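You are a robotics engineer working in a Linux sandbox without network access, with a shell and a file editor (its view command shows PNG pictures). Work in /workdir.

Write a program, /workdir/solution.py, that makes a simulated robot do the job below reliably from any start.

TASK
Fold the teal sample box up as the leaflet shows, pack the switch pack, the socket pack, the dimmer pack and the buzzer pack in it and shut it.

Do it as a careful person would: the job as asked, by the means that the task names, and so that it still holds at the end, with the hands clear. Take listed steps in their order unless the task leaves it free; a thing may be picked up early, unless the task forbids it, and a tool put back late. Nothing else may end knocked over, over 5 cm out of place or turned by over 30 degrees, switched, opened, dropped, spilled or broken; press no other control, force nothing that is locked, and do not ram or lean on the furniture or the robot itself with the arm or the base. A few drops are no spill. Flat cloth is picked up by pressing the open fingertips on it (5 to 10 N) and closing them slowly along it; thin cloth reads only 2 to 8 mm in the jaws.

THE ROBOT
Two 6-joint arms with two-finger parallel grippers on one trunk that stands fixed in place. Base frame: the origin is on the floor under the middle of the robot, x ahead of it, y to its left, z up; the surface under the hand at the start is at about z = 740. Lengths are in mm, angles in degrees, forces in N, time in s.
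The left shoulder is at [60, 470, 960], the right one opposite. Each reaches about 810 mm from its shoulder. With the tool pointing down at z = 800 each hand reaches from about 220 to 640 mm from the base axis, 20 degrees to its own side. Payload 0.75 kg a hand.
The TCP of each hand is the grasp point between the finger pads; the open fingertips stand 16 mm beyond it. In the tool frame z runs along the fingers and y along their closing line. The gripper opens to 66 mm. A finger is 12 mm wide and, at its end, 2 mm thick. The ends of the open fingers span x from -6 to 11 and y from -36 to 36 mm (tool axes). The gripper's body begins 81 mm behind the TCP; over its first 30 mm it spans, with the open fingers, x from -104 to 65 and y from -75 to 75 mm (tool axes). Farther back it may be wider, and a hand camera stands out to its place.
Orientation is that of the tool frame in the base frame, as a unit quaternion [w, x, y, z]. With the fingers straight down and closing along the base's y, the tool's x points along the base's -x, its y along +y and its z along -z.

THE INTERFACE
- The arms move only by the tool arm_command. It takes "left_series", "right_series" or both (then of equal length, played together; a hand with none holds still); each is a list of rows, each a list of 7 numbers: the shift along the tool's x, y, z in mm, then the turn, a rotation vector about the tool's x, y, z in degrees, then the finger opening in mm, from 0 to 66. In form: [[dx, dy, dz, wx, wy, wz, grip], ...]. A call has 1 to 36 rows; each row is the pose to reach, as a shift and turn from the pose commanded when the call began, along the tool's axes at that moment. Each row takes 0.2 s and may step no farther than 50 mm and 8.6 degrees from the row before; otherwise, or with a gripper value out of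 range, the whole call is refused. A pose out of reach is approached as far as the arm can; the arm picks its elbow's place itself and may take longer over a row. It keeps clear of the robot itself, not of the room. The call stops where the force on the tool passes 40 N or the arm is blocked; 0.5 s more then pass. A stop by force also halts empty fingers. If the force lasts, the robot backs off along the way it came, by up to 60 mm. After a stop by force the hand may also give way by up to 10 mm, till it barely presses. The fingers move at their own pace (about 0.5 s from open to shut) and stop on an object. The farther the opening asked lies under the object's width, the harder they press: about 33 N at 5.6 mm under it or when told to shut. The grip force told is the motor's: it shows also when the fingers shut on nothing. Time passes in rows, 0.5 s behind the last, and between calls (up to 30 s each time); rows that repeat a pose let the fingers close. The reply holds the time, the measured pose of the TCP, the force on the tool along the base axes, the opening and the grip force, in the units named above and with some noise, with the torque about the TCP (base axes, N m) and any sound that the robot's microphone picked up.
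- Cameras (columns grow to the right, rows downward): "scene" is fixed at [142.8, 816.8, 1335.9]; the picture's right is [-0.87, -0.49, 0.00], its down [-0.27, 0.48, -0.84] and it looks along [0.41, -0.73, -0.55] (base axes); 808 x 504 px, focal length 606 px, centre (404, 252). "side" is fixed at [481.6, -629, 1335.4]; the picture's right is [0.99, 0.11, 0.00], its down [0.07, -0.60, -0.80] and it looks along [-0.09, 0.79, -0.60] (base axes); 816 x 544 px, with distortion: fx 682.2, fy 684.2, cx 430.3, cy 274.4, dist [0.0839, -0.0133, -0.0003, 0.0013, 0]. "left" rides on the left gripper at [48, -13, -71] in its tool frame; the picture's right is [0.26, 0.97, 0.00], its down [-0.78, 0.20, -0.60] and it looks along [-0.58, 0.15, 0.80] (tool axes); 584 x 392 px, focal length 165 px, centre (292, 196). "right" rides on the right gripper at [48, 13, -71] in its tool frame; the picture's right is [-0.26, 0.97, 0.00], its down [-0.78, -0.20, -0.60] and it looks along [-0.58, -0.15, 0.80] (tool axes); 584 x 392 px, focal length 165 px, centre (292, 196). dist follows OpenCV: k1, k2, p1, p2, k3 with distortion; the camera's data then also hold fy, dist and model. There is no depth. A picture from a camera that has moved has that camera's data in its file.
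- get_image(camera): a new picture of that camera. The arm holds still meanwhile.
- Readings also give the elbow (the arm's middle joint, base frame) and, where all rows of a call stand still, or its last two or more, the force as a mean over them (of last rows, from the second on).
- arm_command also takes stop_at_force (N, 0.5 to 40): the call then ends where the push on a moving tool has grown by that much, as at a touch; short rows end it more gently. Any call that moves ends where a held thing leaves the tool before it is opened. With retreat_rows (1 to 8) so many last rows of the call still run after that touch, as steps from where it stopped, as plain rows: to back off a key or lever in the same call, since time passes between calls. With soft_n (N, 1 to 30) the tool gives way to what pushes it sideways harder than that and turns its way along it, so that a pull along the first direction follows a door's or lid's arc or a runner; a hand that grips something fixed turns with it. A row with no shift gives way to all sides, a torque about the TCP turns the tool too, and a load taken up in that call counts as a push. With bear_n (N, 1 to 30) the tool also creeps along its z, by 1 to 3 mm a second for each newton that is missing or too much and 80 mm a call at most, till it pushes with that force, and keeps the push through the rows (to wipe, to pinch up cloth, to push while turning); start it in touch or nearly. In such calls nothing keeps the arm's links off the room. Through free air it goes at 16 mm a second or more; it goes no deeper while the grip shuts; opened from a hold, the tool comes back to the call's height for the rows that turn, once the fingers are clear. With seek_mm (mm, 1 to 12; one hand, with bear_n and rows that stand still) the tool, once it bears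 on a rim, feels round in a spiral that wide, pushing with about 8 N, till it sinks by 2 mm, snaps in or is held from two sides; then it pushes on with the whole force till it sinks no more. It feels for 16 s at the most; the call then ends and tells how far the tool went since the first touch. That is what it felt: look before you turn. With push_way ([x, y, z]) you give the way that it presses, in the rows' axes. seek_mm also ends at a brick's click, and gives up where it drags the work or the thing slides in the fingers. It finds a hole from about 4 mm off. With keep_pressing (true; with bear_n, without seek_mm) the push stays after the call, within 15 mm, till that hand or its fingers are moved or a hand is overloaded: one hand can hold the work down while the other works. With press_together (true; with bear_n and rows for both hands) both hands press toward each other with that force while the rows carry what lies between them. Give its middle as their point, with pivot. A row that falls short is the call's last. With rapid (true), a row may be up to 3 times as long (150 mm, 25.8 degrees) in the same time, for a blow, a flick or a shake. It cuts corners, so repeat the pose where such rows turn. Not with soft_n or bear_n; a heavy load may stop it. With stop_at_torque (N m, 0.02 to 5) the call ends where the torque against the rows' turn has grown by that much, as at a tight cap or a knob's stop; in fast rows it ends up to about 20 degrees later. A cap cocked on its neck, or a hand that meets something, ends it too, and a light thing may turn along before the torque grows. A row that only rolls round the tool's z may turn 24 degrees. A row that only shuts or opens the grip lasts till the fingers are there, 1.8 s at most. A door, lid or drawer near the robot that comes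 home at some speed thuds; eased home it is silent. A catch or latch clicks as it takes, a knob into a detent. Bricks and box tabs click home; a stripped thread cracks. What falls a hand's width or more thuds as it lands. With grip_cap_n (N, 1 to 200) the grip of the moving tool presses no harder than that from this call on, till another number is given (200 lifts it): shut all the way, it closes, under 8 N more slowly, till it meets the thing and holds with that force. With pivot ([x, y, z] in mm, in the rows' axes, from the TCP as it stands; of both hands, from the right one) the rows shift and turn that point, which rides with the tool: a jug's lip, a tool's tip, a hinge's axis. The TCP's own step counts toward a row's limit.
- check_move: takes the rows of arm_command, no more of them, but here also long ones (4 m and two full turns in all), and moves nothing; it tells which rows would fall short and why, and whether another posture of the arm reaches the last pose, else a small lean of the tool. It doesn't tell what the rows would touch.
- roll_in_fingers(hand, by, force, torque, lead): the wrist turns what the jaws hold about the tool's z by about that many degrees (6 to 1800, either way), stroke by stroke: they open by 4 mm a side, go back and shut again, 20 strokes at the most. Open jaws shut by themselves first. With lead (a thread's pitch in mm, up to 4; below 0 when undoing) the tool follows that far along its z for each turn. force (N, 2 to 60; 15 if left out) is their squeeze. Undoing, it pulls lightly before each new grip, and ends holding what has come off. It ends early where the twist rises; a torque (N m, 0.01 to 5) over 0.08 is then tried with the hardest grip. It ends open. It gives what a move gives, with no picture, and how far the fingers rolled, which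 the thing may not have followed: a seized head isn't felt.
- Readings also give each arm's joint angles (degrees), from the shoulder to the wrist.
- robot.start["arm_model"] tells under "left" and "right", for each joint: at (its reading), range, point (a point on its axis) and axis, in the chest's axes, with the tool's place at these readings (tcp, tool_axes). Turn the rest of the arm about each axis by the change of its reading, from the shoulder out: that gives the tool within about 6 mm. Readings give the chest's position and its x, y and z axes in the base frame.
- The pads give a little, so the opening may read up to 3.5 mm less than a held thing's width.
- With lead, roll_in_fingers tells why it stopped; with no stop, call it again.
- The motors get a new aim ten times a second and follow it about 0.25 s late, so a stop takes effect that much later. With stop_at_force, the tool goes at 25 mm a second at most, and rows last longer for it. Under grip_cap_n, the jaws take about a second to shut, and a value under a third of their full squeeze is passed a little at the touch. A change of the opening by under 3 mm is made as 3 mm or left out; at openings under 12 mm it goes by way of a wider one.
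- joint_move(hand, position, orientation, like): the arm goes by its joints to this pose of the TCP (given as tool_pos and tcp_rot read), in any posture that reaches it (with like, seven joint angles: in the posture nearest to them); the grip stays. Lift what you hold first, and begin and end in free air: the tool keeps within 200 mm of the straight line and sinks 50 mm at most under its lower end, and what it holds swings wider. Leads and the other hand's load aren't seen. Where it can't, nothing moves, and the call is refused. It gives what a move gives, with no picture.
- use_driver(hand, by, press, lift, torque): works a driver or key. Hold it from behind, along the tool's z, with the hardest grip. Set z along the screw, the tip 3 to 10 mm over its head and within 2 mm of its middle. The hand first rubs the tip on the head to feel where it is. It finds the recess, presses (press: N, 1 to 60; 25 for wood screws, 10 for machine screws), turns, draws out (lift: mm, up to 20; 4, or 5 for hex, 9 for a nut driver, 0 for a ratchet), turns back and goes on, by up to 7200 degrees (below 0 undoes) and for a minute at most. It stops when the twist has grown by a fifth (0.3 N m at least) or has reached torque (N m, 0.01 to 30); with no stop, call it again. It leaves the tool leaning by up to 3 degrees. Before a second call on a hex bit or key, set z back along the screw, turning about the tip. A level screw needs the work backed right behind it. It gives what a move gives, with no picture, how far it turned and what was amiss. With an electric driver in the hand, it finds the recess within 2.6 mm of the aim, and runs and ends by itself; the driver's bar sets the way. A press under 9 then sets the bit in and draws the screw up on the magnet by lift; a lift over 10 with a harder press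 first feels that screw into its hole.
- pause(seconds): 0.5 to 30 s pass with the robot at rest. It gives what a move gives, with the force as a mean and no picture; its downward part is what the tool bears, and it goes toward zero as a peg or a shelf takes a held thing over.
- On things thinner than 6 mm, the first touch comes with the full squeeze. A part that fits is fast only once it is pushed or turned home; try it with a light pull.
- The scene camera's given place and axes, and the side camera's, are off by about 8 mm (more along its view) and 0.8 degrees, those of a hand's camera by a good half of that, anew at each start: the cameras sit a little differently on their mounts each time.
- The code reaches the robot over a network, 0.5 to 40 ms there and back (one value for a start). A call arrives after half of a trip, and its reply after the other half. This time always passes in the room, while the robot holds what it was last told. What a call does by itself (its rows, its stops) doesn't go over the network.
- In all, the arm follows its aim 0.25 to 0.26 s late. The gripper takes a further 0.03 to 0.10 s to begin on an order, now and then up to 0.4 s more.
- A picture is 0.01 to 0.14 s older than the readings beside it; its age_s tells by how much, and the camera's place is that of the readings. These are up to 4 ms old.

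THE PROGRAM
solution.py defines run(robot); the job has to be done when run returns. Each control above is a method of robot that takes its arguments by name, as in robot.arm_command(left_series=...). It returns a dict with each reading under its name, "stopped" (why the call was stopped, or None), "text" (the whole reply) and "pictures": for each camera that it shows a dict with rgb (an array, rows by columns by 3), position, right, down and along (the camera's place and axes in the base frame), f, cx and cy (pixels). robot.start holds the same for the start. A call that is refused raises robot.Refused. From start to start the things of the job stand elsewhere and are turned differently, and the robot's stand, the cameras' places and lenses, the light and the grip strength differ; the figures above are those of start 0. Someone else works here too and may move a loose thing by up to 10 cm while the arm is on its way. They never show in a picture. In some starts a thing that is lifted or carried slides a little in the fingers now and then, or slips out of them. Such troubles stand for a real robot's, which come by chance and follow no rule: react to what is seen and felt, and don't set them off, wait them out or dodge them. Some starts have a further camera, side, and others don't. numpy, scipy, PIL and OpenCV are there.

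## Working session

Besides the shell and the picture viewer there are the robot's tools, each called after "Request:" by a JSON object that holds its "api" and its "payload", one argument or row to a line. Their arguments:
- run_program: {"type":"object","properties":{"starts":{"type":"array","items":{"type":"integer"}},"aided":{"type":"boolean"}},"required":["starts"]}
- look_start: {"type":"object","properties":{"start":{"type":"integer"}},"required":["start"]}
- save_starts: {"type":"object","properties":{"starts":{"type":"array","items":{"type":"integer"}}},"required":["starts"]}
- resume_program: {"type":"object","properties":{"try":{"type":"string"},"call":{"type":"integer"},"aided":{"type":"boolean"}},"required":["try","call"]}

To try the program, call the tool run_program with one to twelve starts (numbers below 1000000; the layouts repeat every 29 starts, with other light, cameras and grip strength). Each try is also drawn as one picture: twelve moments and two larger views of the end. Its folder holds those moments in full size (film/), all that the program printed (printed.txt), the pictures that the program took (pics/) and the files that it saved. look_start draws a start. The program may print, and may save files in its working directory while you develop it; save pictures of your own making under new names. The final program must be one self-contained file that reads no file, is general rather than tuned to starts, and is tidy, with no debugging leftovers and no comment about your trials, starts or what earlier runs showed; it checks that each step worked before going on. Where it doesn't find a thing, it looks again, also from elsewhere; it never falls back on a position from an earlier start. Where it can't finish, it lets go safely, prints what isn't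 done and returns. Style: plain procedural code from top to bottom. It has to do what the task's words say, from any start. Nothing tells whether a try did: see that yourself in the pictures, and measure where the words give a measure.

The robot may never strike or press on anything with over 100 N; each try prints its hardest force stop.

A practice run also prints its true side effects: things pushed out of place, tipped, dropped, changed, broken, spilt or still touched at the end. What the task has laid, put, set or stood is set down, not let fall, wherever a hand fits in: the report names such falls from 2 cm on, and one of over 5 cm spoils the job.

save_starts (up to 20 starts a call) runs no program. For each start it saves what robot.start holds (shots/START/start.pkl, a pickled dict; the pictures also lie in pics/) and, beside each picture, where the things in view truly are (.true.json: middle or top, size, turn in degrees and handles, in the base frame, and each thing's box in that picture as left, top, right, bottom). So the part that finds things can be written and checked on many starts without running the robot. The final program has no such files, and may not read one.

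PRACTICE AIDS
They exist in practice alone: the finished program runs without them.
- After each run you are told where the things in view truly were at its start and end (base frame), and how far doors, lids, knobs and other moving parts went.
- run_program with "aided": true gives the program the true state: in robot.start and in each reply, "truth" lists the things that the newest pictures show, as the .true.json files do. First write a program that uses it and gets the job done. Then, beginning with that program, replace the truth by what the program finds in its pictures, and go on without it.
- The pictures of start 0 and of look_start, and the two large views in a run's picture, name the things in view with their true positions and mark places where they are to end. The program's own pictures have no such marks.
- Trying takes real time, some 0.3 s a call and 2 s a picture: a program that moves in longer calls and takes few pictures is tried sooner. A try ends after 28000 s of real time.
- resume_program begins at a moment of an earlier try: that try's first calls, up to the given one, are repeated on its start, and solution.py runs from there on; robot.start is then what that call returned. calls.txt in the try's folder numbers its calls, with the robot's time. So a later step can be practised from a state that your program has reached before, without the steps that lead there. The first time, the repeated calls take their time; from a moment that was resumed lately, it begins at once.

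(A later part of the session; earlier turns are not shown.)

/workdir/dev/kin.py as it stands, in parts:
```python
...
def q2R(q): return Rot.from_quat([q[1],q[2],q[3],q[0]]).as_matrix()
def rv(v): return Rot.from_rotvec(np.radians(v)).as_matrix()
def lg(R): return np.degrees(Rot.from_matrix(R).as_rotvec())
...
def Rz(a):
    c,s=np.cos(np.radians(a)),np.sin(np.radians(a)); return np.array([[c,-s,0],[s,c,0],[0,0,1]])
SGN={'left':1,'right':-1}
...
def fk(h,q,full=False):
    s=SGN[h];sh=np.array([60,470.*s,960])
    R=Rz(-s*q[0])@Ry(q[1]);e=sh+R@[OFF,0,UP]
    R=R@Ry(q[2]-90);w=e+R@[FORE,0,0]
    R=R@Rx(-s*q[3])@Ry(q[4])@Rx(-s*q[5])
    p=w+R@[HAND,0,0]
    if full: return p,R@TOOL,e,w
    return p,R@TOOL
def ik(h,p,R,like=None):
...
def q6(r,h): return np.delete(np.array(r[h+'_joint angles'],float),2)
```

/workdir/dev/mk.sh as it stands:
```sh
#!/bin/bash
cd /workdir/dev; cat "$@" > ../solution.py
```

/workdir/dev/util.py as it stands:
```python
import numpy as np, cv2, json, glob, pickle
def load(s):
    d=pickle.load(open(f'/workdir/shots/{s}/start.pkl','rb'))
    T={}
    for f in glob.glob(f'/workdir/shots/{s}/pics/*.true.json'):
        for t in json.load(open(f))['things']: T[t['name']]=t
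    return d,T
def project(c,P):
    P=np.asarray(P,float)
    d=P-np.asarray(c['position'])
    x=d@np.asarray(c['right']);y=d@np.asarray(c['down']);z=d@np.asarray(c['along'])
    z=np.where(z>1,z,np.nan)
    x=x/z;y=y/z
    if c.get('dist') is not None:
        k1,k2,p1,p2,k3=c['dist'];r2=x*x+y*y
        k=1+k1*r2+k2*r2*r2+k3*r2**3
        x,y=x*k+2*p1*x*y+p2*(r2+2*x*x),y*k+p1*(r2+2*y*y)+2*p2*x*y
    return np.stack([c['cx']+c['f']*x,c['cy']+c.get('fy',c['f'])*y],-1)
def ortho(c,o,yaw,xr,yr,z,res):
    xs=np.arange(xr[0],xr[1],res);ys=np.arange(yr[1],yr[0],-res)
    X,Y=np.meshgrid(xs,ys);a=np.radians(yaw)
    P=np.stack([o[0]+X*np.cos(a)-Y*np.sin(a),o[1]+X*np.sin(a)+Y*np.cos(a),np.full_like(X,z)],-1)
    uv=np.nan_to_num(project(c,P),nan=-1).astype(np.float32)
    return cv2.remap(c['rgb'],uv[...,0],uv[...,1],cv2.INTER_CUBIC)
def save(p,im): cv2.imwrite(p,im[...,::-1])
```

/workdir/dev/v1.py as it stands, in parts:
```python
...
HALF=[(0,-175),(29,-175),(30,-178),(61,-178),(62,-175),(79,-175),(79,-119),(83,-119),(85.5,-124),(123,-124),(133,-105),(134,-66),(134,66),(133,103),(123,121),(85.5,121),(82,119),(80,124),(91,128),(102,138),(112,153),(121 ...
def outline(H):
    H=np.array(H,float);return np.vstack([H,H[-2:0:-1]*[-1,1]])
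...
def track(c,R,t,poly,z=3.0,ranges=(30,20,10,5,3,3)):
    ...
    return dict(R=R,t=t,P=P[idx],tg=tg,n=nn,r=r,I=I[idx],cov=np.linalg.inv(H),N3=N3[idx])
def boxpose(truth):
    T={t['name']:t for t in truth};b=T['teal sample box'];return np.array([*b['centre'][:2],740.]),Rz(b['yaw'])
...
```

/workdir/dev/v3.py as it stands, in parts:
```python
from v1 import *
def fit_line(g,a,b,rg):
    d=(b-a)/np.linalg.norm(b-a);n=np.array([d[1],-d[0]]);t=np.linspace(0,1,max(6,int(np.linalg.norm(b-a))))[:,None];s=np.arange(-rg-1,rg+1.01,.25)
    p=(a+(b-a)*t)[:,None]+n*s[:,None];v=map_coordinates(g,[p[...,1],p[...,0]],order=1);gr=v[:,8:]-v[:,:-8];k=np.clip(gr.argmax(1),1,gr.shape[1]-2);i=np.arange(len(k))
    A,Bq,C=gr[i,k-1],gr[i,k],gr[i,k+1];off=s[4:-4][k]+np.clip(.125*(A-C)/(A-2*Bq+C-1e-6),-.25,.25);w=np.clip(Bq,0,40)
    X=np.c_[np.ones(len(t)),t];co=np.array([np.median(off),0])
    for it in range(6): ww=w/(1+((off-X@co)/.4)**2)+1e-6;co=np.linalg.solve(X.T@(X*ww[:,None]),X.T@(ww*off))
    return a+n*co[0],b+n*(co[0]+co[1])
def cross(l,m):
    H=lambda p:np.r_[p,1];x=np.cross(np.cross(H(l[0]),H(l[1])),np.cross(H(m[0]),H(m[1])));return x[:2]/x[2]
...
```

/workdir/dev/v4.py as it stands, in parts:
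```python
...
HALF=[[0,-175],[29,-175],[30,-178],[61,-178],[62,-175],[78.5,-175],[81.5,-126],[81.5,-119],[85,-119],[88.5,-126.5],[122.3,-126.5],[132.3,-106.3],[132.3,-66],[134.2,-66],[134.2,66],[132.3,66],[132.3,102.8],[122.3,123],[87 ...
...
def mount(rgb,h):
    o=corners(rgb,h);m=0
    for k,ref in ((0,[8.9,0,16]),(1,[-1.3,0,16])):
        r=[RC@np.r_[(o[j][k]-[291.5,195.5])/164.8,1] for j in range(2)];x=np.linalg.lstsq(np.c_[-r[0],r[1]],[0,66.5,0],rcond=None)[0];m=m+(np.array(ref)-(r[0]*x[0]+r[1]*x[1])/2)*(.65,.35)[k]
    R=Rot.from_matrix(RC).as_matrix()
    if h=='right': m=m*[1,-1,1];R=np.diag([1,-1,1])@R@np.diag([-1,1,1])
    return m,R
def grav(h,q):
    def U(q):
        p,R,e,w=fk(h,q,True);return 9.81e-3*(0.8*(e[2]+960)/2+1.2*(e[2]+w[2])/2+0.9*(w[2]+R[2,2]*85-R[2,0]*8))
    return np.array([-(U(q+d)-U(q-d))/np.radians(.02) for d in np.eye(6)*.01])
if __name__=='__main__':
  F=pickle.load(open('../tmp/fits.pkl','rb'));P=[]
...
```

View /workdir/tmp/a.png

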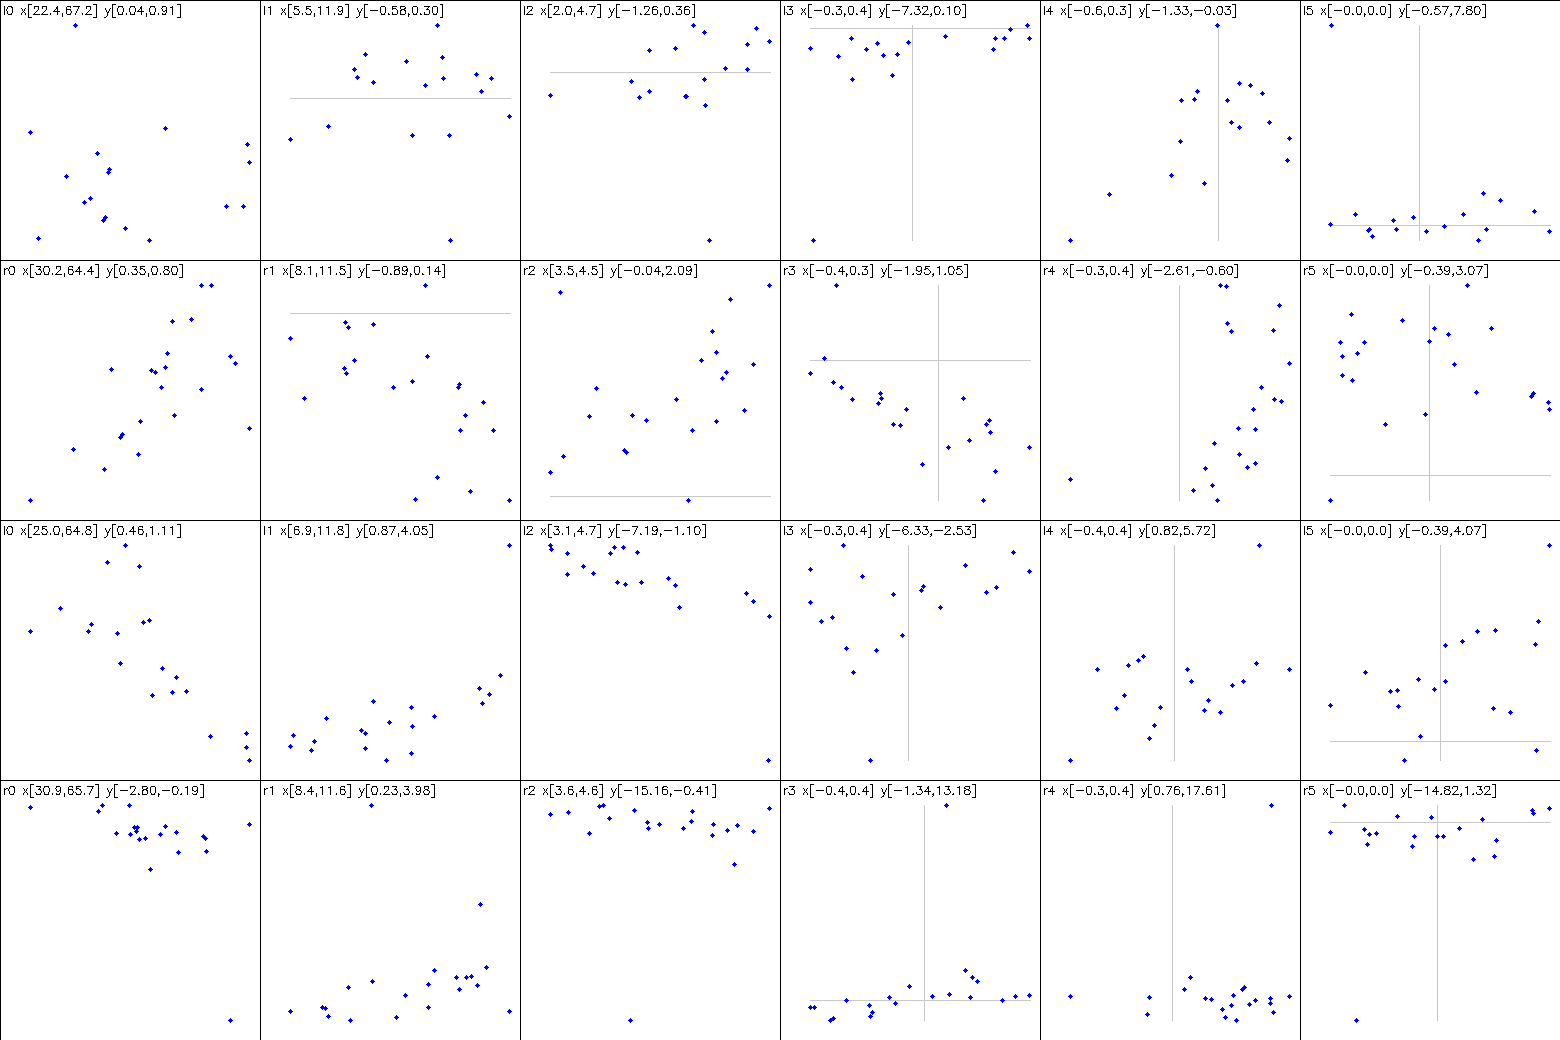

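```bash
cd /workdir/dev
cat > mot.py <<'EOF'
import time, pickle
S={'log':[]}
HANDS=('left','right')
ELO=np.array([-.17,.1,-.1,-.17,-.27,-.22]);EHI=np.array([.17,2.1,.8,.17,.27,.22])
KQ=np.radians([200,220,220,60,100,20])
DOWN=np.diag([-1.,1,-1]);EZ=np.array([0,0,1.]);TIP=np.array([3.8,0,16])
def unit(v):
    v=np.asarray(v,float);return v/np.linalg.norm(v)
def frame(z,y):
    z=unit(z);y=unit(np.asarray(y,float)-z*np.dot(y,z));return np.column_stack([np.cross(y,z),y,z])
def jac(h,q,at=np.zeros(3)):
    p,R=fk(h,q);J=np.zeros((6,6));t=p+R@at
    for j in range(6):
        d=q.copy();d[j]+=0.01;p1,R1=fk(h,d);J[:3,j]=(p1+R1@at-t)/.01;J[3:,j]=lg(R1@R.T)/.01
    return J
def qread(r,h):
    q=q6(r,h);p,R=fk(h,q);J=jac(h,q);w=np.array([1/.12]*3+[1/.06]*3);A=J*w[:,None]
    e=np.r_[np.array(r[h+'_tool_pos'])-p,lg(q2R(r[h+'_tcp_rot'])@R.T)]*w
    return q+np.linalg.solve(A.T@A+np.eye(6)/.035**2,A.T@e)
def init(robot):
    S['robot']=robot;r=robot.start;S['r']=r
    for h in HANDS:
        q=qread(r,h);S[h]=dict(qc=q-(ELO+EHI)/2,q=q,qm=q.copy(),qd=q.copy(),g=r[h+'_width'],off=np.zeros(6))
def pose(h): return fk(h,S[h]['qd']+S[h]['off'])
def meas(h): return fk(h,S[h]['qm']+S[h]['off'])
def path(h,wps,step,astep):
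    p,R=pose(h);out=[]
    for p1,R1,g1 in wps:
        p1=np.array(p1,float);w=lg(R.T@R1)
        n=max(1,int(np.ceil(max(np.linalg.norm(p1-p)/step,np.linalg.norm(w)/astep)-1e-6)))
        out+=[(p+(p1-p)*i/n,R@rv(w*i/n),g1) for i in range(1,n+1)]
        p,R=p1,R1
    return out
def go(step=22,astep=5.5,hold=0,left=None,right=None,free=True,push={},**kw):
    P={h:path(h,w,step,astep) for h,w in (('left',left),('right',right)) if w}
    n=max(len(v) for v in P.values())+hold
    for h in P: P[h]+=[P[h][-1]]*(n-len(P[h]))
    for k in range(0,n,36):
        a={};end={}
        for h in P:
            c=S[h];p0,R0=fk(h,c['qc']);q=c['q'].copy();e=np.clip(q-c['qc']+c.get('f',0),ELO,EHI);rows=[]
            for p,R,g in P[h][k:k+36]:
                qd=ik(h,p,R,q+c['off'])
                if qd is None: raise RuntimeError(f'{h} cannot reach {np.round(p)}')
                qd=qd-c['off'];e=np.clip(e-12*(qd-q)*(EHI-ELO),ELO,EHI);q=qd;f=np.zeros(6)
                if h in push:
                    f=jac(h,q,TIP)[:3].T@np.array(push[h],float)*(0.0573/KQ)
                    e=np.clip(e-4*f*(EHI-ELO),ELO,EHI)
                pc,Rc=fk(h,qd-e+f);rows.append([float(x) for x in (*(R0.T@(pc-p0)),*lg(R0.T@Rc),g)])
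            a[h+'_series']=rows;end[h]=(q,q-e+f,g,e,f)
        r=S['robot'].arm_command(**a,**kw);S['r']=r
        for h in HANDS:
            c=S[h];q=qread(r,h);moved=np.abs(q-c['qm'])>0.2;c['qm']=q
            if r['stopped'] and (h in P or 'measured one' in r['stopped']):
                c.update(q=q,qd=q.copy(),qc=q-(0 if 'measured one' in r['stopped'] else (ELO+EHI)/2),f=0)
            elif h in P:
                qd,qc,g,e,f=end[h];fr=free and h not in push
                if fr:
                    at=((e<=ELO+1e-6)|(e>=EHI-1e-6))&moved
                    qc=np.where(at,qc+0.7*(q-qd),q-np.clip(q-qc,ELO,EHI))
                c.update(q=q.copy() if fr else qd.copy(),qd=qd,qc=qc,g=g,f=f)
        if r['stopped']: print('STOP',r['stopped'][:110]);break
    return r
def settle(h,tol=0.6,n=4):
    for i in range(n):
        p,R=pose(h);m,M=meas(h)
        if np.linalg.norm(m+M@TIP-p-R@TIP)<tol: break
        go(**{h:[(p,R,S[h]['g'])]})
def jgo(h,p,R,g,**kw):
    q0=S[h]['qd']+S[h]['off'];q=ik(h,p,R);m=int(np.abs(q-q0).max()/5)+1
    return go(**{h:[(*fk(h,q0+(q-q0)*i/m),g) for i in range(1,m+1)]},step=35,astep=7,**kw)
def shot(cam):
    r=S['robot'].get_image(camera=cam);c=r['pictures'][cam]
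    S['log'].append(dict(cam=cam,pic=c,r={k:v for k,v in S['r'].items() if k not in('pictures','truth')},truth=r.get('truth'),st={h:dict(S[h]) for h in HANDS}))
    return c
SHORT={'left side':'LS','right side':'RS','left front ear':'LF','right front ear':'RF','left back ear':'LB','right back ear':'RB','front wall':'FW','wall top':'WT','inner wall':'IW','back wall':'BW','lid':'LID','left lid wing':'LW','right lid wing':'RW','lid flap':'FL'}
def tr(tag='',show=True):
    T={t['name']:t for t in (S['r'].get('truth') or [])}
    b=T.get('teal sample box')
    if show: print(tag,'TRUE',(b['centre'],b['yaw'],b['tilt']) if b else None,' '.join(f"{s}={T['teal sample box '+n]['now']:.0f}" for n,s in SHORT.items() if 'teal sample box '+n in T and abs(T['teal sample box '+n]['now'])>=0.5))
    return T
def rep(h,tag='',at=TIP):
    r=S['r'];p,R=pose(h);m,M=meas(h);o,B=S['box']
    print(tag,h[0],'tip',np.round(B.T@(m+M@at-o),1),'err',np.round(B.T@(m+M@at-p-R@at),1),'F',np.round(B.T@r[h+'_ft_force']),'w',r[h+'_width'],*[l for l in r['text'].split('\n') if any(w in l for w in ('click','thud','sound','heard'))])
def dump(): pickle.dump(S['log'],open('log.pkl','wb'))
EOF
python3 - <<'EOF'
v1=open('v1.py').read();v3=open('v3.py').read();v4=open('v4.py').read()
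s="import cv2\nfrom scipy.ndimage import map_coordinates\nfrom scipy.optimize import least_squares\n"
s+=v4[v4.index('HALF='):v4.index('def grav')]+v1[v1.index('def outline'):v1.index('def boxpose')]+v3[v3.index('def fit_line'):v3.index("if __name__")]
s+='''
def campose(h,q=None):
    c=S[h];p,R=fk(h,(c['qm'] if q is None else q)+c['off']);return R@c['Rm'],p+R@c['m']
def calib_shot(h):
    c=shot(h);o,B=S['box'];R,t=campose(h)
    k=track(c,B.T@R,B.T@(t-o),outline(HALF),ranges=(24,16,10,5,3,3))
    if k is None or len(k['r'])<60 or np.median(np.abs(k['r']))>.25: print('calib miss',h);return
    S['obs'].append((h,S[h]['qm'].copy(),k['t'],k['R'],np.linalg.cholesky(np.linalg.inv(k['cov']*.3**2+np.diag([.25,.25,.25,.05,.05,.05])**2)).T,S['bi']))
    calib_solve()
def calib_solve():
    def res(x):
        out=[]
        for h,q,t,R,L,bi in S['obs']:
            a=x[:12] if h=='left' else x[12:24];b=x[25+3*bi:28+3*bi];B=Rz(b[2]);p,Rt=fk(h,q+a[:6])
            out.append(L@np.r_[B.T@(p+Rt@(S[h]['m0']+a[9:12])-[b[0],b[1],740+x[24]])-t,lg(B.T@Rt@rv(a[6:9])@S[h]['Rm0']@R.T)])
        sd=[.7,.7,.7,2.5,2.5,2.5,.45,.45,.45,.4,.3,.5]
        return np.r_[np.concatenate(out),x[:24]/np.tile(sd,2),x[24]/.5,(x[25:]-S['x'][25:])/30]
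    f=least_squares(res,S['x'],loss='soft_l1',f_scale=2,max_nfev=12);x=S['x']=f.x
    for h,a in (('left',x[:12]),('right',x[12:24])): S[h].update(off=a[:6].copy(),Rm=rv(a[6:9])@S[h]['Rm0'],m=S[h]['m0']+a[9:12])
    S['box']=(np.array([x[-3],x[-2],740+x[24]]),Rz(x[-1]));S['cres']=f.fun[:6*len(S['obs'])].reshape(-1,6)
def calibrate(robot,b):
    for h in HANDS:
        m,R=mount(robot.start['pictures'][h]['rgb'],h);S[h].update(m=m,m0=m,Rm=R,Rm0=R)
    S.update(obs=[],bi=0,x=np.r_[np.zeros(25),b],box=(np.array([b[0],b[1],740.]),Rz(b[2])))
    for h in HANDS: calib_shot(h)
    for h in HANDS:
        s=SGN[h];go(**{HANDS[s>0]:[([330,-s*300,950],DOWN,66)]})
        for (x,y,z),a,t,roll in (((400,200,870),0,0,0),((430,120,830),.7,.4,-70),((380,60,820),.7,-.5,30),((380,260,830),-.2,.4,70),((440,200,820),.2,-.5,-30),((370,60,840),.2,.2,100)):
            p=np.array([x,y if s>0 else 60-y*.45,z],float);rad=unit([p[0]-60,p[1]-s*470,0]);tan=np.cross(EZ,rad)
            R=frame(-EZ+rad*(a+.3*(s<0))+tan*t*s,tan)@Rz(roll*s);jgo(h,p,R,66,hold=1);calib_shot(h)
        go(**{h:[(pose(h)[0]+[0,0,60],pose(h)[1],66)]});jgo(h,np.array([330,s*300,950.]),DOWN,66)
    print('cal',np.round(S['x'],2).tolist(),np.round(np.abs(S['cres']).max(1),1))
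def save_state(): print('STATE',repr(pickle.dumps({k:S[k] for k in ('left','right','box')}).hex()))
'''
open('cal.py','w').write(s)
EOF
cat > e1.py <<'EOF'
def run(robot):
    init(robot);T=tr();b=T['teal sample box']
    try:
        calibrate(robot,[*b['centre'][:2],b['yaw']])
        o,B=S['box'];W=lambda x,y,z:o+B@[x,y,z]
        RR=B@frame([0.2,0.6,-1],[1,0,0])
        RL=B@frame([0,-1,-1.3],[0,1,0]);at=TIP+[0,33,0]
        tip=lambda x,y,z,R=RL,g=66:(W(x,y,z)-R@at,R,g)
        go(left=[tip(0,300,120),tip(0,300,15)],right=[(W(0,30,100)-RR@TIP,RR,0),(W(0,30,15)-RR@TIP,RR,0)])
        for z in (8,5,3,2,1): go(right=[(W(0,30,z)-RR@TIP,RR,0)],free=z>3);rep('right',z)
        go(right=[(meas('right')[0],RR,0)],push={'right':[0,0,-12]});rep('right')
        for z in (8,4,2,1,0,-1): go(left=[tip(0,296,z)],free=z>1);rep('left',z,at)
        z0=(B.T@(meas('left')[0]+RL@at-o))[2]+.7
        for y in (296,292,290,288,286):
            go(left=[tip(0,y,z0)],free=False);rep('left',y,at)
        shot('left');tr()
        for y,z in ((286,1.5),(286,3),(285,5),(283,8),(278,12),(265,20)):
            go(left=[tip(0,y,z+z0)],free=False);rep('left',y,at);shot('left');tr()
    finally: dump()
EOF
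./mk.sh kin.py mot.py cal.py e1.py
```

```text
(no output)
```

Request:
{"api": "run_program", "payload": {
  "starts": [22],
  "aided": true
}}

```text
start 22: the program ran to its end; ended at 117 s after 65 calls; force stops 0; side effects: kit is still touched; picture: runs/009_start22/film.png
truly, at the start (base frame, mm): teal sample box middle [428.0, 41.0, 741.0], turned 14.0 degrees; switch pack middle [501.0, -218.0, 755.0], turned -112.0 degrees; teal sample box inside top [428.0, 43.0, 743.0], turned 14.0 degrees; socket pack middle [313.0, -176.0, 755.0], turned 165.0 degrees; dimmer pack middle [417.0, -245.0, 755.0], turned -53.0 degrees; buzzer pack middle [458.0, -336.0, 755.0], turned -139.0 degrees; teal sample box left side middle [322.0, 14.0, 741.0], turned to -0.0 degrees (shut 90.0, open 0.0); teal sample box left back ear middle [299.0, 105.0, 741.0], turned to 0.0 degrees (shut 90.0, open 0.0); teal sample box left front ear middle [346.0, -78.0, 741.0], turned to -0.0 degrees (shut 90.0, open 0.0); teal sample box back wall middle [405.0, 133.0, 741.0], turned to -0.0 degrees (shut 90.0, open 0.0); teal sample box front wall middle [452.0, -50.0, 741.0], turned to -0.0 degrees (shut 90.0, open 0.0); teal sample box left lid wing middle [287.0, 197.0, 741.0], turned to 0.0 degrees (shut 90.0, open 0.0); teal sample box wall top middle [459.0, -78.0, 741.0], turned to -0.0 degrees (shut 90.0, open 0.0); teal sample box inner wall middle [466.0, -105.0, 741.0], turned to -0.0 degrees (shut 90.0, open 0.0); teal sample box lid middle [383.0, 219.0, 741.0], turned to -0.0 degrees (shut 90.0, open 0.0); teal sample box right side middle [534.0, 68.0, 741.0], turned to -0.0 degrees (shut 90.0, open 0.0)
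truly, at the end (base frame, mm): teal sample box middle [428.0, 41.0, 741.0], turned 14.0 degrees; switch pack middle [501.0, -218.0, 755.0], turned -112.0 degrees; teal sample box inside top [427.0, 42.0, 743.0], turned 14.0 degrees; socket pack middle [313.0, -176.0, 755.0], turned 165.0 degrees; dimmer pack middle [417.0, -245.0, 755.0], turned -53.0 degrees; buzzer pack middle [458.0, -336.0, 755.0], turned -139.0 degrees; teal sample box lid flap middle [361.0, 300.0, 742.0], turned to -0.0 degrees (shut 90.0, open 0.0); teal sample box back wall middle [404.0, 132.0, 741.0], turned to 0.0 degrees (shut 90.0, open 0.0); teal sample box lid middle [382.0, 218.0, 742.0], turned to -0.0 degrees (shut 90.0, open 0.0); teal sample box right side middle [534.0, 68.0, 741.0], turned to 0.0 degrees (shut 90.0, open 0.0); teal sample box left side middle [322.0, 13.0, 741.0], turned to 0.0 degrees (shut 90.0, open 0.0); teal sample box front wall middle [451.0, -51.0, 742.0], turned to 0.0 degrees (shut 90.0, open 0.0); teal sample box right lid wing middle [476.0, 246.0, 742.0], turned to 0.0 degrees (shut 90.0, open 0.0); teal sample box right back ear middle [510.0, 159.0, 741.0], turned to 0.0 degrees (shut 90.0, open 0.0); teal sample box left back ear middle [299.0, 104.0, 741.0], turned to 0.0 degrees (shut 90.0, open 0.0); teal sample box left lid wing middle [286.0, 196.0, 742.0], turned to 0.0 degrees (shut 90.0, open 0.0)
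truly, parts that move: teal sample box left side turns from 90 (shut) to 0 (open) degrees: -0 at the start, -0 to -0 on the way, 0 at the end; teal sample box left back ear turns from 90 (shut) to 0 (open) degrees: 0 at the start, 0 to 0 on the way, 0 at the end; teal sample box left front ear turns from 90 (shut) to 0 (open) degrees: -0 at the start, -0 to -0 on the way, -0 at the end; teal sample box back wall turns from 90 (shut) to 0 (open) degrees: -0 at the start, -0 to 0.4 on the way, 0 at the end; teal sample box front wall turns from 90 (shut) to 0 (open) degrees: -0 at the start, -0 to -0 on the way, 0 at the end; teal sample box left lid wing turns from 90 (shut) to 0 (open) degrees: 0 at the start, 0 to 0 on the way, 0 at the end; teal sample box wall top turns from 90 (shut) to 0 (open) degrees: -0 at the start, -0 to -0 on the way, -0 at the end; teal sample box inner wall turns from 90 (shut) to 0 (open) degrees: -0 at the start, -0 to -0 on the way, -0 at the end
 TRUE ([428.0, 41.0, 741.0], 14.0, 0) 
cal [-0.15, 0.45, -0.23, -0.48, -0.78, 0.49, -0.15, 0.28, 0.41, -0.39, -0.17, -0.1, 0.09, 0.5, -0.31, -0.39, -1.28, 0.74, 0.03, -0.12, -0.15, -0.23, 0.05, 0.24, -1.72, 432.52, 42.51, 14.54] [ 1.5  1.2  0.8 11.3  0.4  1.5  2.   1.9  0.6  1.3  1.   0.8  1.6  0.8]
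8 r tip [ 0.8 28.7  6.3] err [ 0.8 -1.3 -1.7] F [4. 3. 5.] w 0.0
5 r tip [ 1.4 29.9  6.4] err [ 1.4 -0.1  1.4] F [-19. -14.   8.] w 0.0
3 r tip [ 2.2 30.3  6.1] err [2.2 0.3 3.1] F [-6. -5.  8.] w 0.0
2 r tip [ 2.7 30.9  6. ] err [2.7 0.9 4. ] F [-17. -13.  10.] w 0.0
1 r tip [ 2.8 31.2  6. ] err [2.8 1.2 5. ] F [-17. -13.  10.] w 0.0
 r tip [ 2.7 31.1  5.9] err [-0.  0. -0.] F [ 2.  5. 15.] w 0.0
8 l tip [  1.4 295.8   8.8] err [ 1.4 -0.2  0.8] F [ 3. -0.  5.] w 66.1
4 l tip [  0.6 295.6   3.7] err [ 0.6 -0.4 -0.3] F [ 3. -1.  5.] w 66.1
2 l tip [ -0.4 295.5   2. ] err [-0.4 -0.5 -0. ] F [ 4. -2.  4.] w 66.1
1 l tip [  0.3 296.2   1.4] err [0.3 0.2 0.4] F [-7.  2.  6.] w 66.1
0 l tip [  0.6 295.9   1.2] err [ 0.6 -0.1  1.2] F [-9.  4.  9.] w 66.1
-1 l tip [  0.9 296.1   1. ] err [0.9 0.1 2. ] F [-10.   6.  16.] w 65.8
296 l tip [ -0.4 296.5   3. ] err [-0.4  0.5  1.2] F [  5.  -2. -11.] w 66.1
292 l tip [  0.5 292.    2.2] err [ 0.5 -0.   0.3] F [-8.  4.  6.] w 66.1
290 l tip [  0.9 290.3   1.7] err [ 0.9  0.3 -0.2] F [-8.  5.  5.] w 66.1
288 l tip [  0.3 288.7   1.6] err [ 0.3  0.7 -0.2] F [-8.  6.  5.] w 66.1
286 l tip [  0.4 288.5   1.5] err [ 0.4  2.5 -0.3] F [-6.  8.  6.] w 66.1
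 TRUE ([428.0, 41.0, 741.0], 14.0, 0) 
286 l tip [  0.7 288.3   2.2] err [ 0.7  2.3 -1.2] F [  5.   1. -11.] w 66.1
 TRUE ([428.0, 41.0, 741.0], 14.0, 0) 
286 l tip [  0.9 288.4   5. ] err [0.9 2.4 0.2] F [ 10.  -1. -11.] w 66.1
 TRUE ([428.0, 41.0, 741.0], 14.0, 0) LID=1
285 l tip [ -0.6 286.2   7.1] err [-0.6  1.2  0.3] F [-2.  2. -9.] w 66.1
 TRUE ([428.0, 41.0, 741.0], 14.0, 0) 
283 l tip [ -0.3 283.1  11.3] err [-0.3  0.1  1.4] F [-1.  2. -9.] w 66.1
 TRUE ([428.0, 41.0, 741.0], 14.0, 0) 
278 l tip [  0.3 278.5  15.3] err [0.3 0.5 1.5] F [-2.  2. -9.] w 66.1
 TRUE ([428.0, 41.0, 741.0], 14.0, 0) 
265 l tip [  0.4 265.3  23.7] err [0.4 0.3 1.9] F [-0.  2. -8.] w 66.1
 TRUE ([428.0, 41.0, 741.0], 14.0, 0)
```

```bash
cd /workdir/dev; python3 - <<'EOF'
s=open('mot.py').read()
s=s.replace("S={'log':[]}","S={'log':[],'n':0}").replace("r=S['robot'].arm_command(**a,**kw);S['r']=r","r=S['robot'].arm_command(**a,**kw);S['r']=r;S['n']+=1").replace("c=r['pictures'][cam]\n","c=r['pictures'][cam];S['n']+=1\n")
s+='''
def mark(name):
    print('MARK',name,S['n']);pickle.dump({k:v for k,v in S.items() if k not in('robot','log')}|{'r':{k:v for k,v in S['r'].items() if k!='pictures'}},open(f'state_{name}.pkl','wb'))
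def restore(robot):
    S.update(pickle.loads(bytes.fromhex(STATE)));S['robot']=robot
'''
open('mot.py','w').write(s)
EOF
cat > mk.sh <<'EOF'
#!/bin/bash
# usage: mk.sh [-s run name] files...
cd /workdir/dev
if [ "$1" = "-s" ]; then
python3 -c "
import glob,pickle
f=glob.glob('/workdir/runs/$2*/state_$3.pkl')[0];b=open(f,'rb').read();print('STATE=%r'%b.hex())
import sys;print('resume',f.split('/')[-2],pickle.loads(b)['n'],file=sys.stderr)" > ../solution.py; shift 3
else : > ../solution.py; fi
cat "$@" >> ../solution.py
EOF
cat > e1.py <<'EOF'
def run(robot):
    init(robot);T=tr();b=T['teal sample box']
    try:
        calibrate(robot,[*b['centre'][:2],b['yaw']]);mark('cal')
        o,B=S['box'];W=lambda x,y,z:o+B@[x,y,z]
        RR=B@frame([0.2,0.6,-1],[1,0,0]);at=TIP+[0,33,0]
        RL=B@frame([0,-1,-1.3],[0,1,0])
        tip=lambda x,y,z:(W(x,y,z)-RL@at,RL,66)
        go(left=[tip(0,300,120),tip(0,300,15)],right=[(W(0,30,100)-RR@TIP,RR,0),(W(0,30,15)-RR@TIP,RR,0)])
        go(right=[(W(0,30,5)-RR@TIP,RR,0)])
        go(right=[(meas('right')[0],RR,0)],push={'right':[0,0,-15]});mark('held')
        for tilt,F,dz in ((37,5,4),(37,9,4),(20,5,4),(5,5,4),(55,5,4),(55,9,4),(37,5,12)):
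            RL=B@frame([0,-np.sin(np.radians(tilt)),-np.cos(np.radians(tilt))],[0,1,0])
            go(left=[tip(0,300,25),tip(0,296,8)]);go(left=[tip(0,296,3)]);go(left=[tip(0,294,1.5)],free=False)
            go(left=[tip(0,288,1.3)],free=False,push={'left':B@[0,-F,-1]},step=3);rep('left',(tilt,F,dz),at)
            go(left=[tip(0,288,1.5),tip(0,287,13)],free=False,push={'left':B@[0,-F,0]},step=dz);rep('left','  up',at);shot('left');T=tr()
            go(left=[tip(0,305,15)])
    finally: dump()
EOF
./mk.sh kin.py mot.py cal.py e1.py
```

```text
(no output)
```

Request:
{"api": "run_program", "payload": {
  "starts": [22],
  "aided": true
}}

```text
start 22: the program ran to its end; ended at 144 s after 86 calls; force stops 0; side effects: kit is still touched; picture: runs/010_start22/film.png
truly, at the start (base frame, mm): teal sample box middle [428.0, 41.0, 741.0], turned 14.0 degrees; switch pack middle [501.0, -218.0, 755.0], turned -112.0 degrees; teal sample box inside top [428.0, 43.0, 743.0], turned 14.0 degrees; socket pack middle [313.0, -176.0, 755.0], turned 165.0 degrees; dimmer pack middle [417.0, -245.0, 755.0], turned -53.0 degrees; buzzer pack middle [458.0, -336.0, 755.0], turned -139.0 degrees; teal sample box left side middle [322.0, 14.0, 741.0], turned to -0.0 degrees (shut 90.0, open 0.0); teal sample box left back ear middle [299.0, 105.0, 741.0], turned to 0.0 degrees (shut 90.0, open 0.0); teal sample box left front ear middle [346.0, -78.0, 741.0], turned to -0.0 degrees (shut 90.0, open 0.0); teal sample box back wall middle [405.0, 133.0, 741.0], turned to -0.0 degrees (shut 90.0, open 0.0); teal sample box front wall middle [452.0, -50.0, 741.0], turned to -0.0 degrees (shut 90.0, open 0.0); teal sample box left lid wing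 middle [287.0, 197.0, 741.0], turned to 0.0 degrees (shut 90.0, open 0.0); teal sample box wall top middle [459.0, -78.0, 741.0], turned to -0.0 degrees (shut 90.0, open 0.0); teal sample box inner wall middle [466.0, -105.0, 741.0], turned to -0.0 degrees (shut 90.0, open 0.0); teal sample box lid middle [383.0, 219.0, 741.0], turned to -0.0 degrees (shut 90.0, open 0.0); teal sample box right side middle [534.0, 68.0, 741.0], turned to -0.0 degrees (shut 90.0, open 0.0)
truly, at the end (base frame, mm): teal sample box middle [428.0, 39.0, 741.0], turned 14.0 degrees; switch pack middle [501.0, -218.0, 755.0], turned -112.0 degrees; teal sample box inside top [428.0, 41.0, 743.0], turned 14.0 degrees; socket pack middle [313.0, -176.0, 755.0], turned 165.0 degrees; dimmer pack middle [417.0, -245.0, 755.0], turned -53.0 degrees; buzzer pack middle [458.0, -336.0, 755.0], turned -139.0 degrees; teal sample box lid flap middle [364.0, 299.0, 742.0], turned to 0.9 degrees (shut 90.0, open 0.0); teal sample box back wall middle [405.0, 131.0, 741.0], turned to 0.0 degrees (shut 90.0, open 0.0); teal sample box left side middle [322.0, 13.0, 742.0], turned to 0.0 degrees (shut 90.0, open 0.0); teal sample box right side middle [534.0, 66.0, 742.0], turned to 0.0 degrees (shut 90.0, open 0.0); teal sample box front wall middle [451.0, -52.0, 742.0], turned to 0.0 degrees (shut 90.0, open 0.0); teal sample box lid middle [384.0, 217.0, 742.0], turned to 0.0 degrees (shut 90.0, open 0.0); teal sample box left back ear middle [300.0, 104.0, 742.0], turned to 0.0 degrees (shut 90.0, open 0.0); teal sample box right back ear middle [511.0, 157.0, 742.0], turned to 0.0 degrees (shut 90.0, open 0.0); teal sample box wall top middle [458.0, -80.0, 742.0], turned to -0.0 degrees (shut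 90.0, open 0.0); teal sample box right lid wing middle [479.0, 244.0, 742.0], turned to 0.0 degrees (shut 90.0, open 0.0)
truly, parts that move: teal sample box left side turns from 90 (shut) to 0 (open) degrees: -0 at the start, -0 to -0 on the way, 0 at the end; teal sample box left back ear turns from 90 (shut) to 0 (open) degrees: 0 at the start, 0 to 0 on the way, 0 at the end; teal sample box left front ear turns from 90 (shut) to 0 (open) degrees: -0 at the start, -0 to -0 on the way, 0 at the end; teal sample box back wall turns from 90 (shut) to 0 (open) degrees: -0 at the start, -0 to 0.8 on the way, 0 at the end; teal sample box front wall turns from 90 (shut) to 0 (open) degrees: -0 at the start, -0 to -0 on the way, 0 at the end; teal sample box left lid wing turns from 90 (shut) to 0 (open) degrees: 0 at the start, 0 to 0 on the way, 0 at the end; teal sample box wall top turns from 90 (shut) to 0 (open) degrees: -0 at the start, -0 to -0 on the way, -0 at the end; teal sample box inner wall turns from 90 (shut) to 0 (open) degrees: -0 at the start, -0 to -0 on the way, -0 at the end
 TRUE ([428.0, 41.0, 741.0], 14.0, 0) 
cal [-0.15, 0.38, -0.16, -0.46, -0.76, 0.55, -0.18, 0.26, 0.46, -0.43, -0.19, -0.02, 0.1, 0.51, -0.34, -0.39, -1.26, 0.74, 0.03, -0.12, -0.14, -0.22, 0.05, 0.16, -1.54, 432.4, 42.74, 14.55] [ 1.5  1.3  1.2 11.   0.8  1.7  1.2  2.4  1.1  0.8  1.3  0.9  1.9  0.9]
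MARK cal 34
MARK held 37
(37, 5, 4) l tip [  0.3 287.8   2.1] err [ 0.3 -0.2  0.8] F [-8. 14.  7.] w 66.1
  up l tip [  0.8 286.8  11.8] err [ 0.8 -0.2 -1.2] F [ -2.   9. -10.] w 66.1
 TRUE ([428.0, 40.0, 741.0], 14.0, 0) LID=2 FL=1
(37, 9, 4) l tip [1.000e-01 2.814e+02 4.500e+00] err [ 0.1 -6.6  3.2] F [-5.  3. -0.] w 66.1
  up l tip [  2.4 278.   17.8] err [ 2.4 -9.   4.8] F [ -0.   0. -10.] w 66.1
 TRUE ([428.0, 40.0, 741.0], 14.0, 0) 
(20, 5, 4) l tip [  1.4 286.8   2.6] err [ 1.4 -1.2  1.3] F [-7. 12.  7.] w 66.1
  up l tip [  1.3 286.4  12.8] err [ 1.3 -0.6 -0.2] F [  0.   7. -10.] w 66.1
 TRUE ([428.0, 40.0, 741.0], 14.0, 0) BW=1 LID=2 FL=1
(5, 5, 4) l tip [  2.7 282.2   4.6] err [ 2.7 -5.8  3.3] F [-7.  7.  2.] w 66.1
  up l tip [  2.6 279.5  13.5] err [ 2.6 -7.5  0.5] F [-2.  1. -9.] w 66.1
 TRUE ([428.0, 40.0, 741.0], 14.0, 0) FL=1
(55, 5, 4) l tip [ -0.4 287.7   1.5] err [-0.4 -0.3  0.2] F [-6. 10.  9.] w 66.1
  up l tip [  2.9 282.5  15.1] err [ 2.9 -4.5  2.1] F [  7.  -2. -12.] w 66.1
 TRUE ([428.0, 40.0, 741.0], 14.0, 0) FL=1
(55, 9, 4) l tip [ -0.5 287.7   2.3] err [-0.5 -0.3  1. ] F [-6. 11.  4.] w 66.1
  up l tip [  2.2 286.2  14.7] err [ 2.2 -0.8  1.7] F [  4.  12. -14.] w 66.1
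 TRUE ([428.0, 39.0, 741.0], 14.0, 0) LID=3 FL=5
(37, 5, 12) l tip [ -1.7 286.8   2.6] err [-1.7 -1.2  1.3] F [-7.  9.  4.] w 66.1
  up l tip [ -0.3 282.3  15. ] err [-0.3 -4.7  2. ] F [-1.  1. -9.] w 66.1
 TRUE ([428.0, 39.0, 741.0], 14.0, 0) FL=1
```

```bash
cd /workdir/dev
cat > e1.py <<'EOF'
def tilt(d,a,y):
    return frame(unit(d)*np.sin(np.radians(a))-EZ*np.cos(np.radians(a)),y)
def run(robot):
    restore(robot)
    try:
        o,B=S['box'];W=lambda x,y,z:o+B@[x,y,z]
        RR=B@tilt([0.2,1,0],48,[1,0,0])
        RL=B@tilt([1,-.8,0],38,[1,0,0])
        tip=lambda x,y,z:(W(x,y,z)-RL@TIP,RL,0)
        go(left=[tip(-142,35,150),tip(-142,35,15)],right=[(W(30,-30,100)-RR@TIP,RR,0),(W(30,-30,15)-RR@TIP,RR,0)]);rep('left')
        go(right=[(W(30,-30,6)-RR@TIP,RR,0)])
        go(right=[(meas('right')[0],RR,0)],push={'right':[0,0,-15]});rep('right')
        for z in (8,5,3,2,1): go(left=[tip(-141,35,z)],free=z>3);rep('left',z)
        z0=(B.T@(meas('left')[0]+RL@TIP-o))[2]
        go(left=[tip(-139,35,z0),tip(-133,35,z0)],free=False,push={'left':[0,0,-1.5]},step=3);rep('left')
        go(left=[tip(-133,35,z0)],free=False,push={'left':B@[6,0,-1.5]});rep('left')
        go(left=[tip(-133,35,z0+1),tip(-131,35,15)],free=False,push={'left':B@[5,0,0]},step=4);rep('left','up');shot('left');tr()
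        go(left=[tip(-115,35,18)],step=5);rep('left');shot('left');tr();mark('up')
        for a in (45,70,90,110,130,150):
            pt=lambda a,r=38,d=2.5:tip(-84-r*np.cos(np.radians(a))-d*np.sin(np.radians(a)),35,1.5+r*np.sin(np.radians(a))-d*np.cos(np.radians(a)))
            go(left=[pt(b) for b in np.arange(25,a+1,5)][::-2][::-1],step=8);rep('left',a);shot('left');tr('  held')
            go(left=[pt(b) for b in np.arange(a,14,-10)],step=8);shot('left');tr('  free')
        robot.pause(seconds=20);r=robot.get_image(camera='left');S['r']=r;tr('later');shot('side')
    finally: dump()
EOF
./mk.sh -s 010 cal kin.py mot.py cal.py e1.py; sed -n 32,37p ../runs/010_start22/calls.txt
```

```text
32 88.6 s get_image
33 90.0 s arm_command
34 95.3 s arm_command
35 100.3 s arm_command
36 101.0 s arm_command
37 101.7 s arm_commandresume 010_start22 34
```

Request:
{"api": "resume_program", "payload": {
  "try": "010_start22",
  "call": 34,
  "aided": true
}}

```text
start 22: the program crashed; ended at 102 s after 5 calls; force stops 0; side effects: kit is still touched; picture: runs/011_start22/film.png
truly, at the start (base frame, mm): teal sample box middle [428.0, 41.0, 741.0], turned 14.0 degrees; switch pack middle [501.0, -218.0, 755.0], turned -112.0 degrees; teal sample box inside top [428.0, 43.0, 743.0], turned 14.0 degrees; socket pack middle [313.0, -176.0, 755.0], turned 165.0 degrees; dimmer pack middle [417.0, -245.0, 755.0], turned -53.0 degrees; buzzer pack middle [458.0, -336.0, 755.0], turned -139.0 degrees; teal sample box left side middle [322.0, 14.0, 741.0], turned to -0.0 degrees (shut 90.0, open 0.0); teal sample box left back ear middle [299.0, 105.0, 741.0], turned to 0.0 degrees (shut 90.0, open 0.0); teal sample box left front ear middle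 [346.0, -78.0, 741.0], turned to -0.0 degrees (shut 90.0, open 0.0); teal sample box back wall middle [405.0, 133.0, 741.0], turned to -0.0 degrees (shut 90.0, open 0.0); teal sample box front wall middle [452.0, -50.0, 741.0], turned to -0.0 degrees (shut 90.0, open 0.0); teal sample box left lid wing middle [287.0, 197.0, 741.0], turned to 0.0 degrees (shut 90.0, open 0.0); teal sample box wall top middle [459.0, -78.0, 741.0], turned to -0.0 degrees (shut 90.0, open 0.0); teal sample box inner wall middle [466.0, -105.0, 741.0], turned to -0.0 degrees (shut 90.0, open 0.0); teal sample box lid middle [383.0, 219.0, 741.0], turned to -0.0 degrees (shut 90.0, open 0.0); teal sample box right side middle [534.0, 68.0, 741.0], turned to -0.0 degrees (shut 90.0, open 0.0)
truly, at the end (base frame, mm): teal sample box middle [428.0, 41.0, 741.0], turned 14.0 degrees; switch pack middle [501.0, -218.0, 755.0], turned -112.0 degrees; teal sample box inside top [428.0, 43.0, 743.0], turned 14.0 degrees; socket pack middle [313.0, -176.0, 755.0], turned 165.0 degrees; dimmer pack middle [417.0, -245.0, 755.0], turned -53.0 degrees; buzzer pack middle [458.0, -336.0, 755.0], turned -139.0 degrees; teal sample box front wall middle [452.0, -50.0, 741.0], turned to 0.0 degrees (shut 90.0, open 0.0); teal sample box wall top middle [459.0, -78.0, 741.0], turned to -0.0 degrees (shut 90.0, open 0.0); teal sample box right side middle [534.0, 68.0, 741.0], turned to 0.0 degrees (shut 90.0, open 0.0); teal sample box left side middle [322.0, 14.0, 741.0], turned to 0.0 degrees (shut 90.0, open 0.0); teal sample box right front ear middle [557.0, -24.0, 741.0], turned to 0.0 degrees (shut 90.0, open 0.0); teal sample box left back ear middle [299.0, 105.0, 741.0], turned to 0.0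 degrees (shut 90.0, open 0.0); teal sample box inner wall middle [466.0, -105.0, 742.0], turned to -0.0 degrees (shut 90.0, open 0.0); teal sample box back wall middle [405.0, 133.0, 741.0], turned to 0.0 degrees (shut 90.0, open 0.0); teal sample box left front ear middle [346.0, -78.0, 741.0], turned to 0.0 degrees (shut 90.0, open 0.0); teal sample box right back ear middle [510.0, 159.0, 741.0], turned to 0.0 degrees (shut 90.0, open 0.0)
truly, parts that move: teal sample box left side turns from 90 (shut) to 0 (open) degrees: -0 at the start, -0 to -0 on the way, 0 at the end; teal sample box left back ear turns from 90 (shut) to 0 (open) degrees: 0 at the start, 0 to 0 on the way, 0 at the end; teal sample box left front ear turns from 90 (shut) to 0 (open) degrees: -0 at the start, -0 to -0 on the way, 0 at the end; teal sample box back wall turns from 90 (shut) to 0 (open) degrees: -0 at the start, -0 to -0 on the way, 0 at the end; teal sample box front wall turns from 90 (shut) to 0 (open) degrees: -0 at the start, -0 to -0 on the way, 0 at the end; teal sample box left lid wing turns from 90 (shut) to 0 (open) degrees: 0 at the start, 0 to 0 on the way, 0 at the end; teal sample box wall top turns from 90 (shut) to 0 (open) degrees: -0 at the start, -0 to -0 on the way, -0 at the end; teal sample box inner wall turns from 90 (shut) to 0 (open) degrees: -0 at the start, -0 to -0 on the way, -0 at the end
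 l tip [-143.8   36.1   62.6] err [-1.8  1.1 47.6] F [ 1. -3.  5.] w 0.0
 r tip [ 30.7 -31.5   6.8] err [-1.1 -1.4 -4.7] F [10.  4. 17.] w 0.0
8 l tip [-144.1   36.4   61.8] err [-3.1  1.4 53.8] F [-1. -1.  4.] w 0.0
Traceback (most recent call last):
  File "solution.py", line 248, in run
    for z in (8,5,3,2,1): go(left=[tip(-141,35,z)],free=z>3);rep('left',z)
                          ~~^^^^^^^^^^^^^^^^^^^^^^^^^^^^^^^^
  File "solution.py", line 91, in go
    r=S['robot'].arm_command(**a,**kw);S['r']=r;S['n']+=1
Refused: row 1 steps farther than a row can; nothing moved
```

```bash
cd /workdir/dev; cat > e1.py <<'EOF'
def tilt(d,a,y):
    return frame(unit(d)*np.sin(np.radians(a))-EZ*np.cos(np.radians(a)),y)
def probe(h,p,R):
    p0,R0=fk(h,S[h]['qc']);t=S['robot'].check_move(**{h+'_series':[[float(x) for x in (*(R0.T@(p-p0)),*lg(R0.T@R),0)]]});S['n']+=1
    return t['text'][:170]
def run(robot):
    restore(robot)
    try:
        o,B=S['box'];W=lambda x,y,z:o+B@[x,y,z]
        def P(xa,za,a,g,y=20):
            R=B@tilt([-1,0,0],a,[1,0,0]);return (W(xa,y,za)-R@(TIP+[0,g/2,0]),R,g)
        A=lambda:TIP+[0,S['r']['left_width']/2,0]
        def show(tag): rep('left',tag+' A',A());rep('left','    B',A()*[1,-1,1])
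        go(left=[P(-74,150,-2,66),P(-74,15,-2,66)]);settle('left');show('above')
        go(left=[P(-74,6,-2,66)]);settle('left')
        push={'left':[0,0,-10]}
        go(left=[P(-74,4,-2,66)],push=push);show('press')
        go(left=[P(-77,4,-2,60),P(-80,4,-2.3,54),P(-81.5,4,-2.3,51)],push=push,hold=1);show('close');shot('left');tr()
        go(left=[P(-81.5,4,5,51),P(-82,4,13,48)],push=push,astep=3);show('tilt');shot('left');tr()
        go(left=[P(-82,4,16,40)],push=push,astep=3);show('40');shot('left');tr()
        go(left=[P(-82,4,16,25)],push=push,astep=3);show('25');shot('left');tr()
        go(left=[P(-81,5,5,12)],astep=3);show('12');shot('left');tr();shot('side');mark('up')
    finally: dump()
EOF
./mk.sh -s 010 cal kin.py mot.py cal.py e1.py
python3 -c "
from util import *
ims=[]
for s,c in ((21,'scene'),(25,'scene'),(26,'scene'),(13,'scene')):
    d,T=load(s);im=ortho(d['pictures'][c],(0,0),-90,(-700,700),(-200,350),833,2);im=(255*(im/255.)**.6).astype(np.uint8)
    for x in range(-200,350,50): cv2.line(im,(0,(350-x)//2),(30,(350-x)//2),(255,255,0));cv2.putText(im,str(x),(32,(350-x)//2+4),0,.4,(255,255,0))
    for y in (470,-470): cv2.circle(im,((700-y)//2,(350-60)//2),3,(255,0,0),-1)
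    cv2.line(im,(0,75),(700,75),(255,0,0));ims.append(im)
save('../tmp/b.png',np.vstack([np.hstack(ims[:2]),np.hstack(ims[2:])]))"
```

```text
resume 010_start22 34
```

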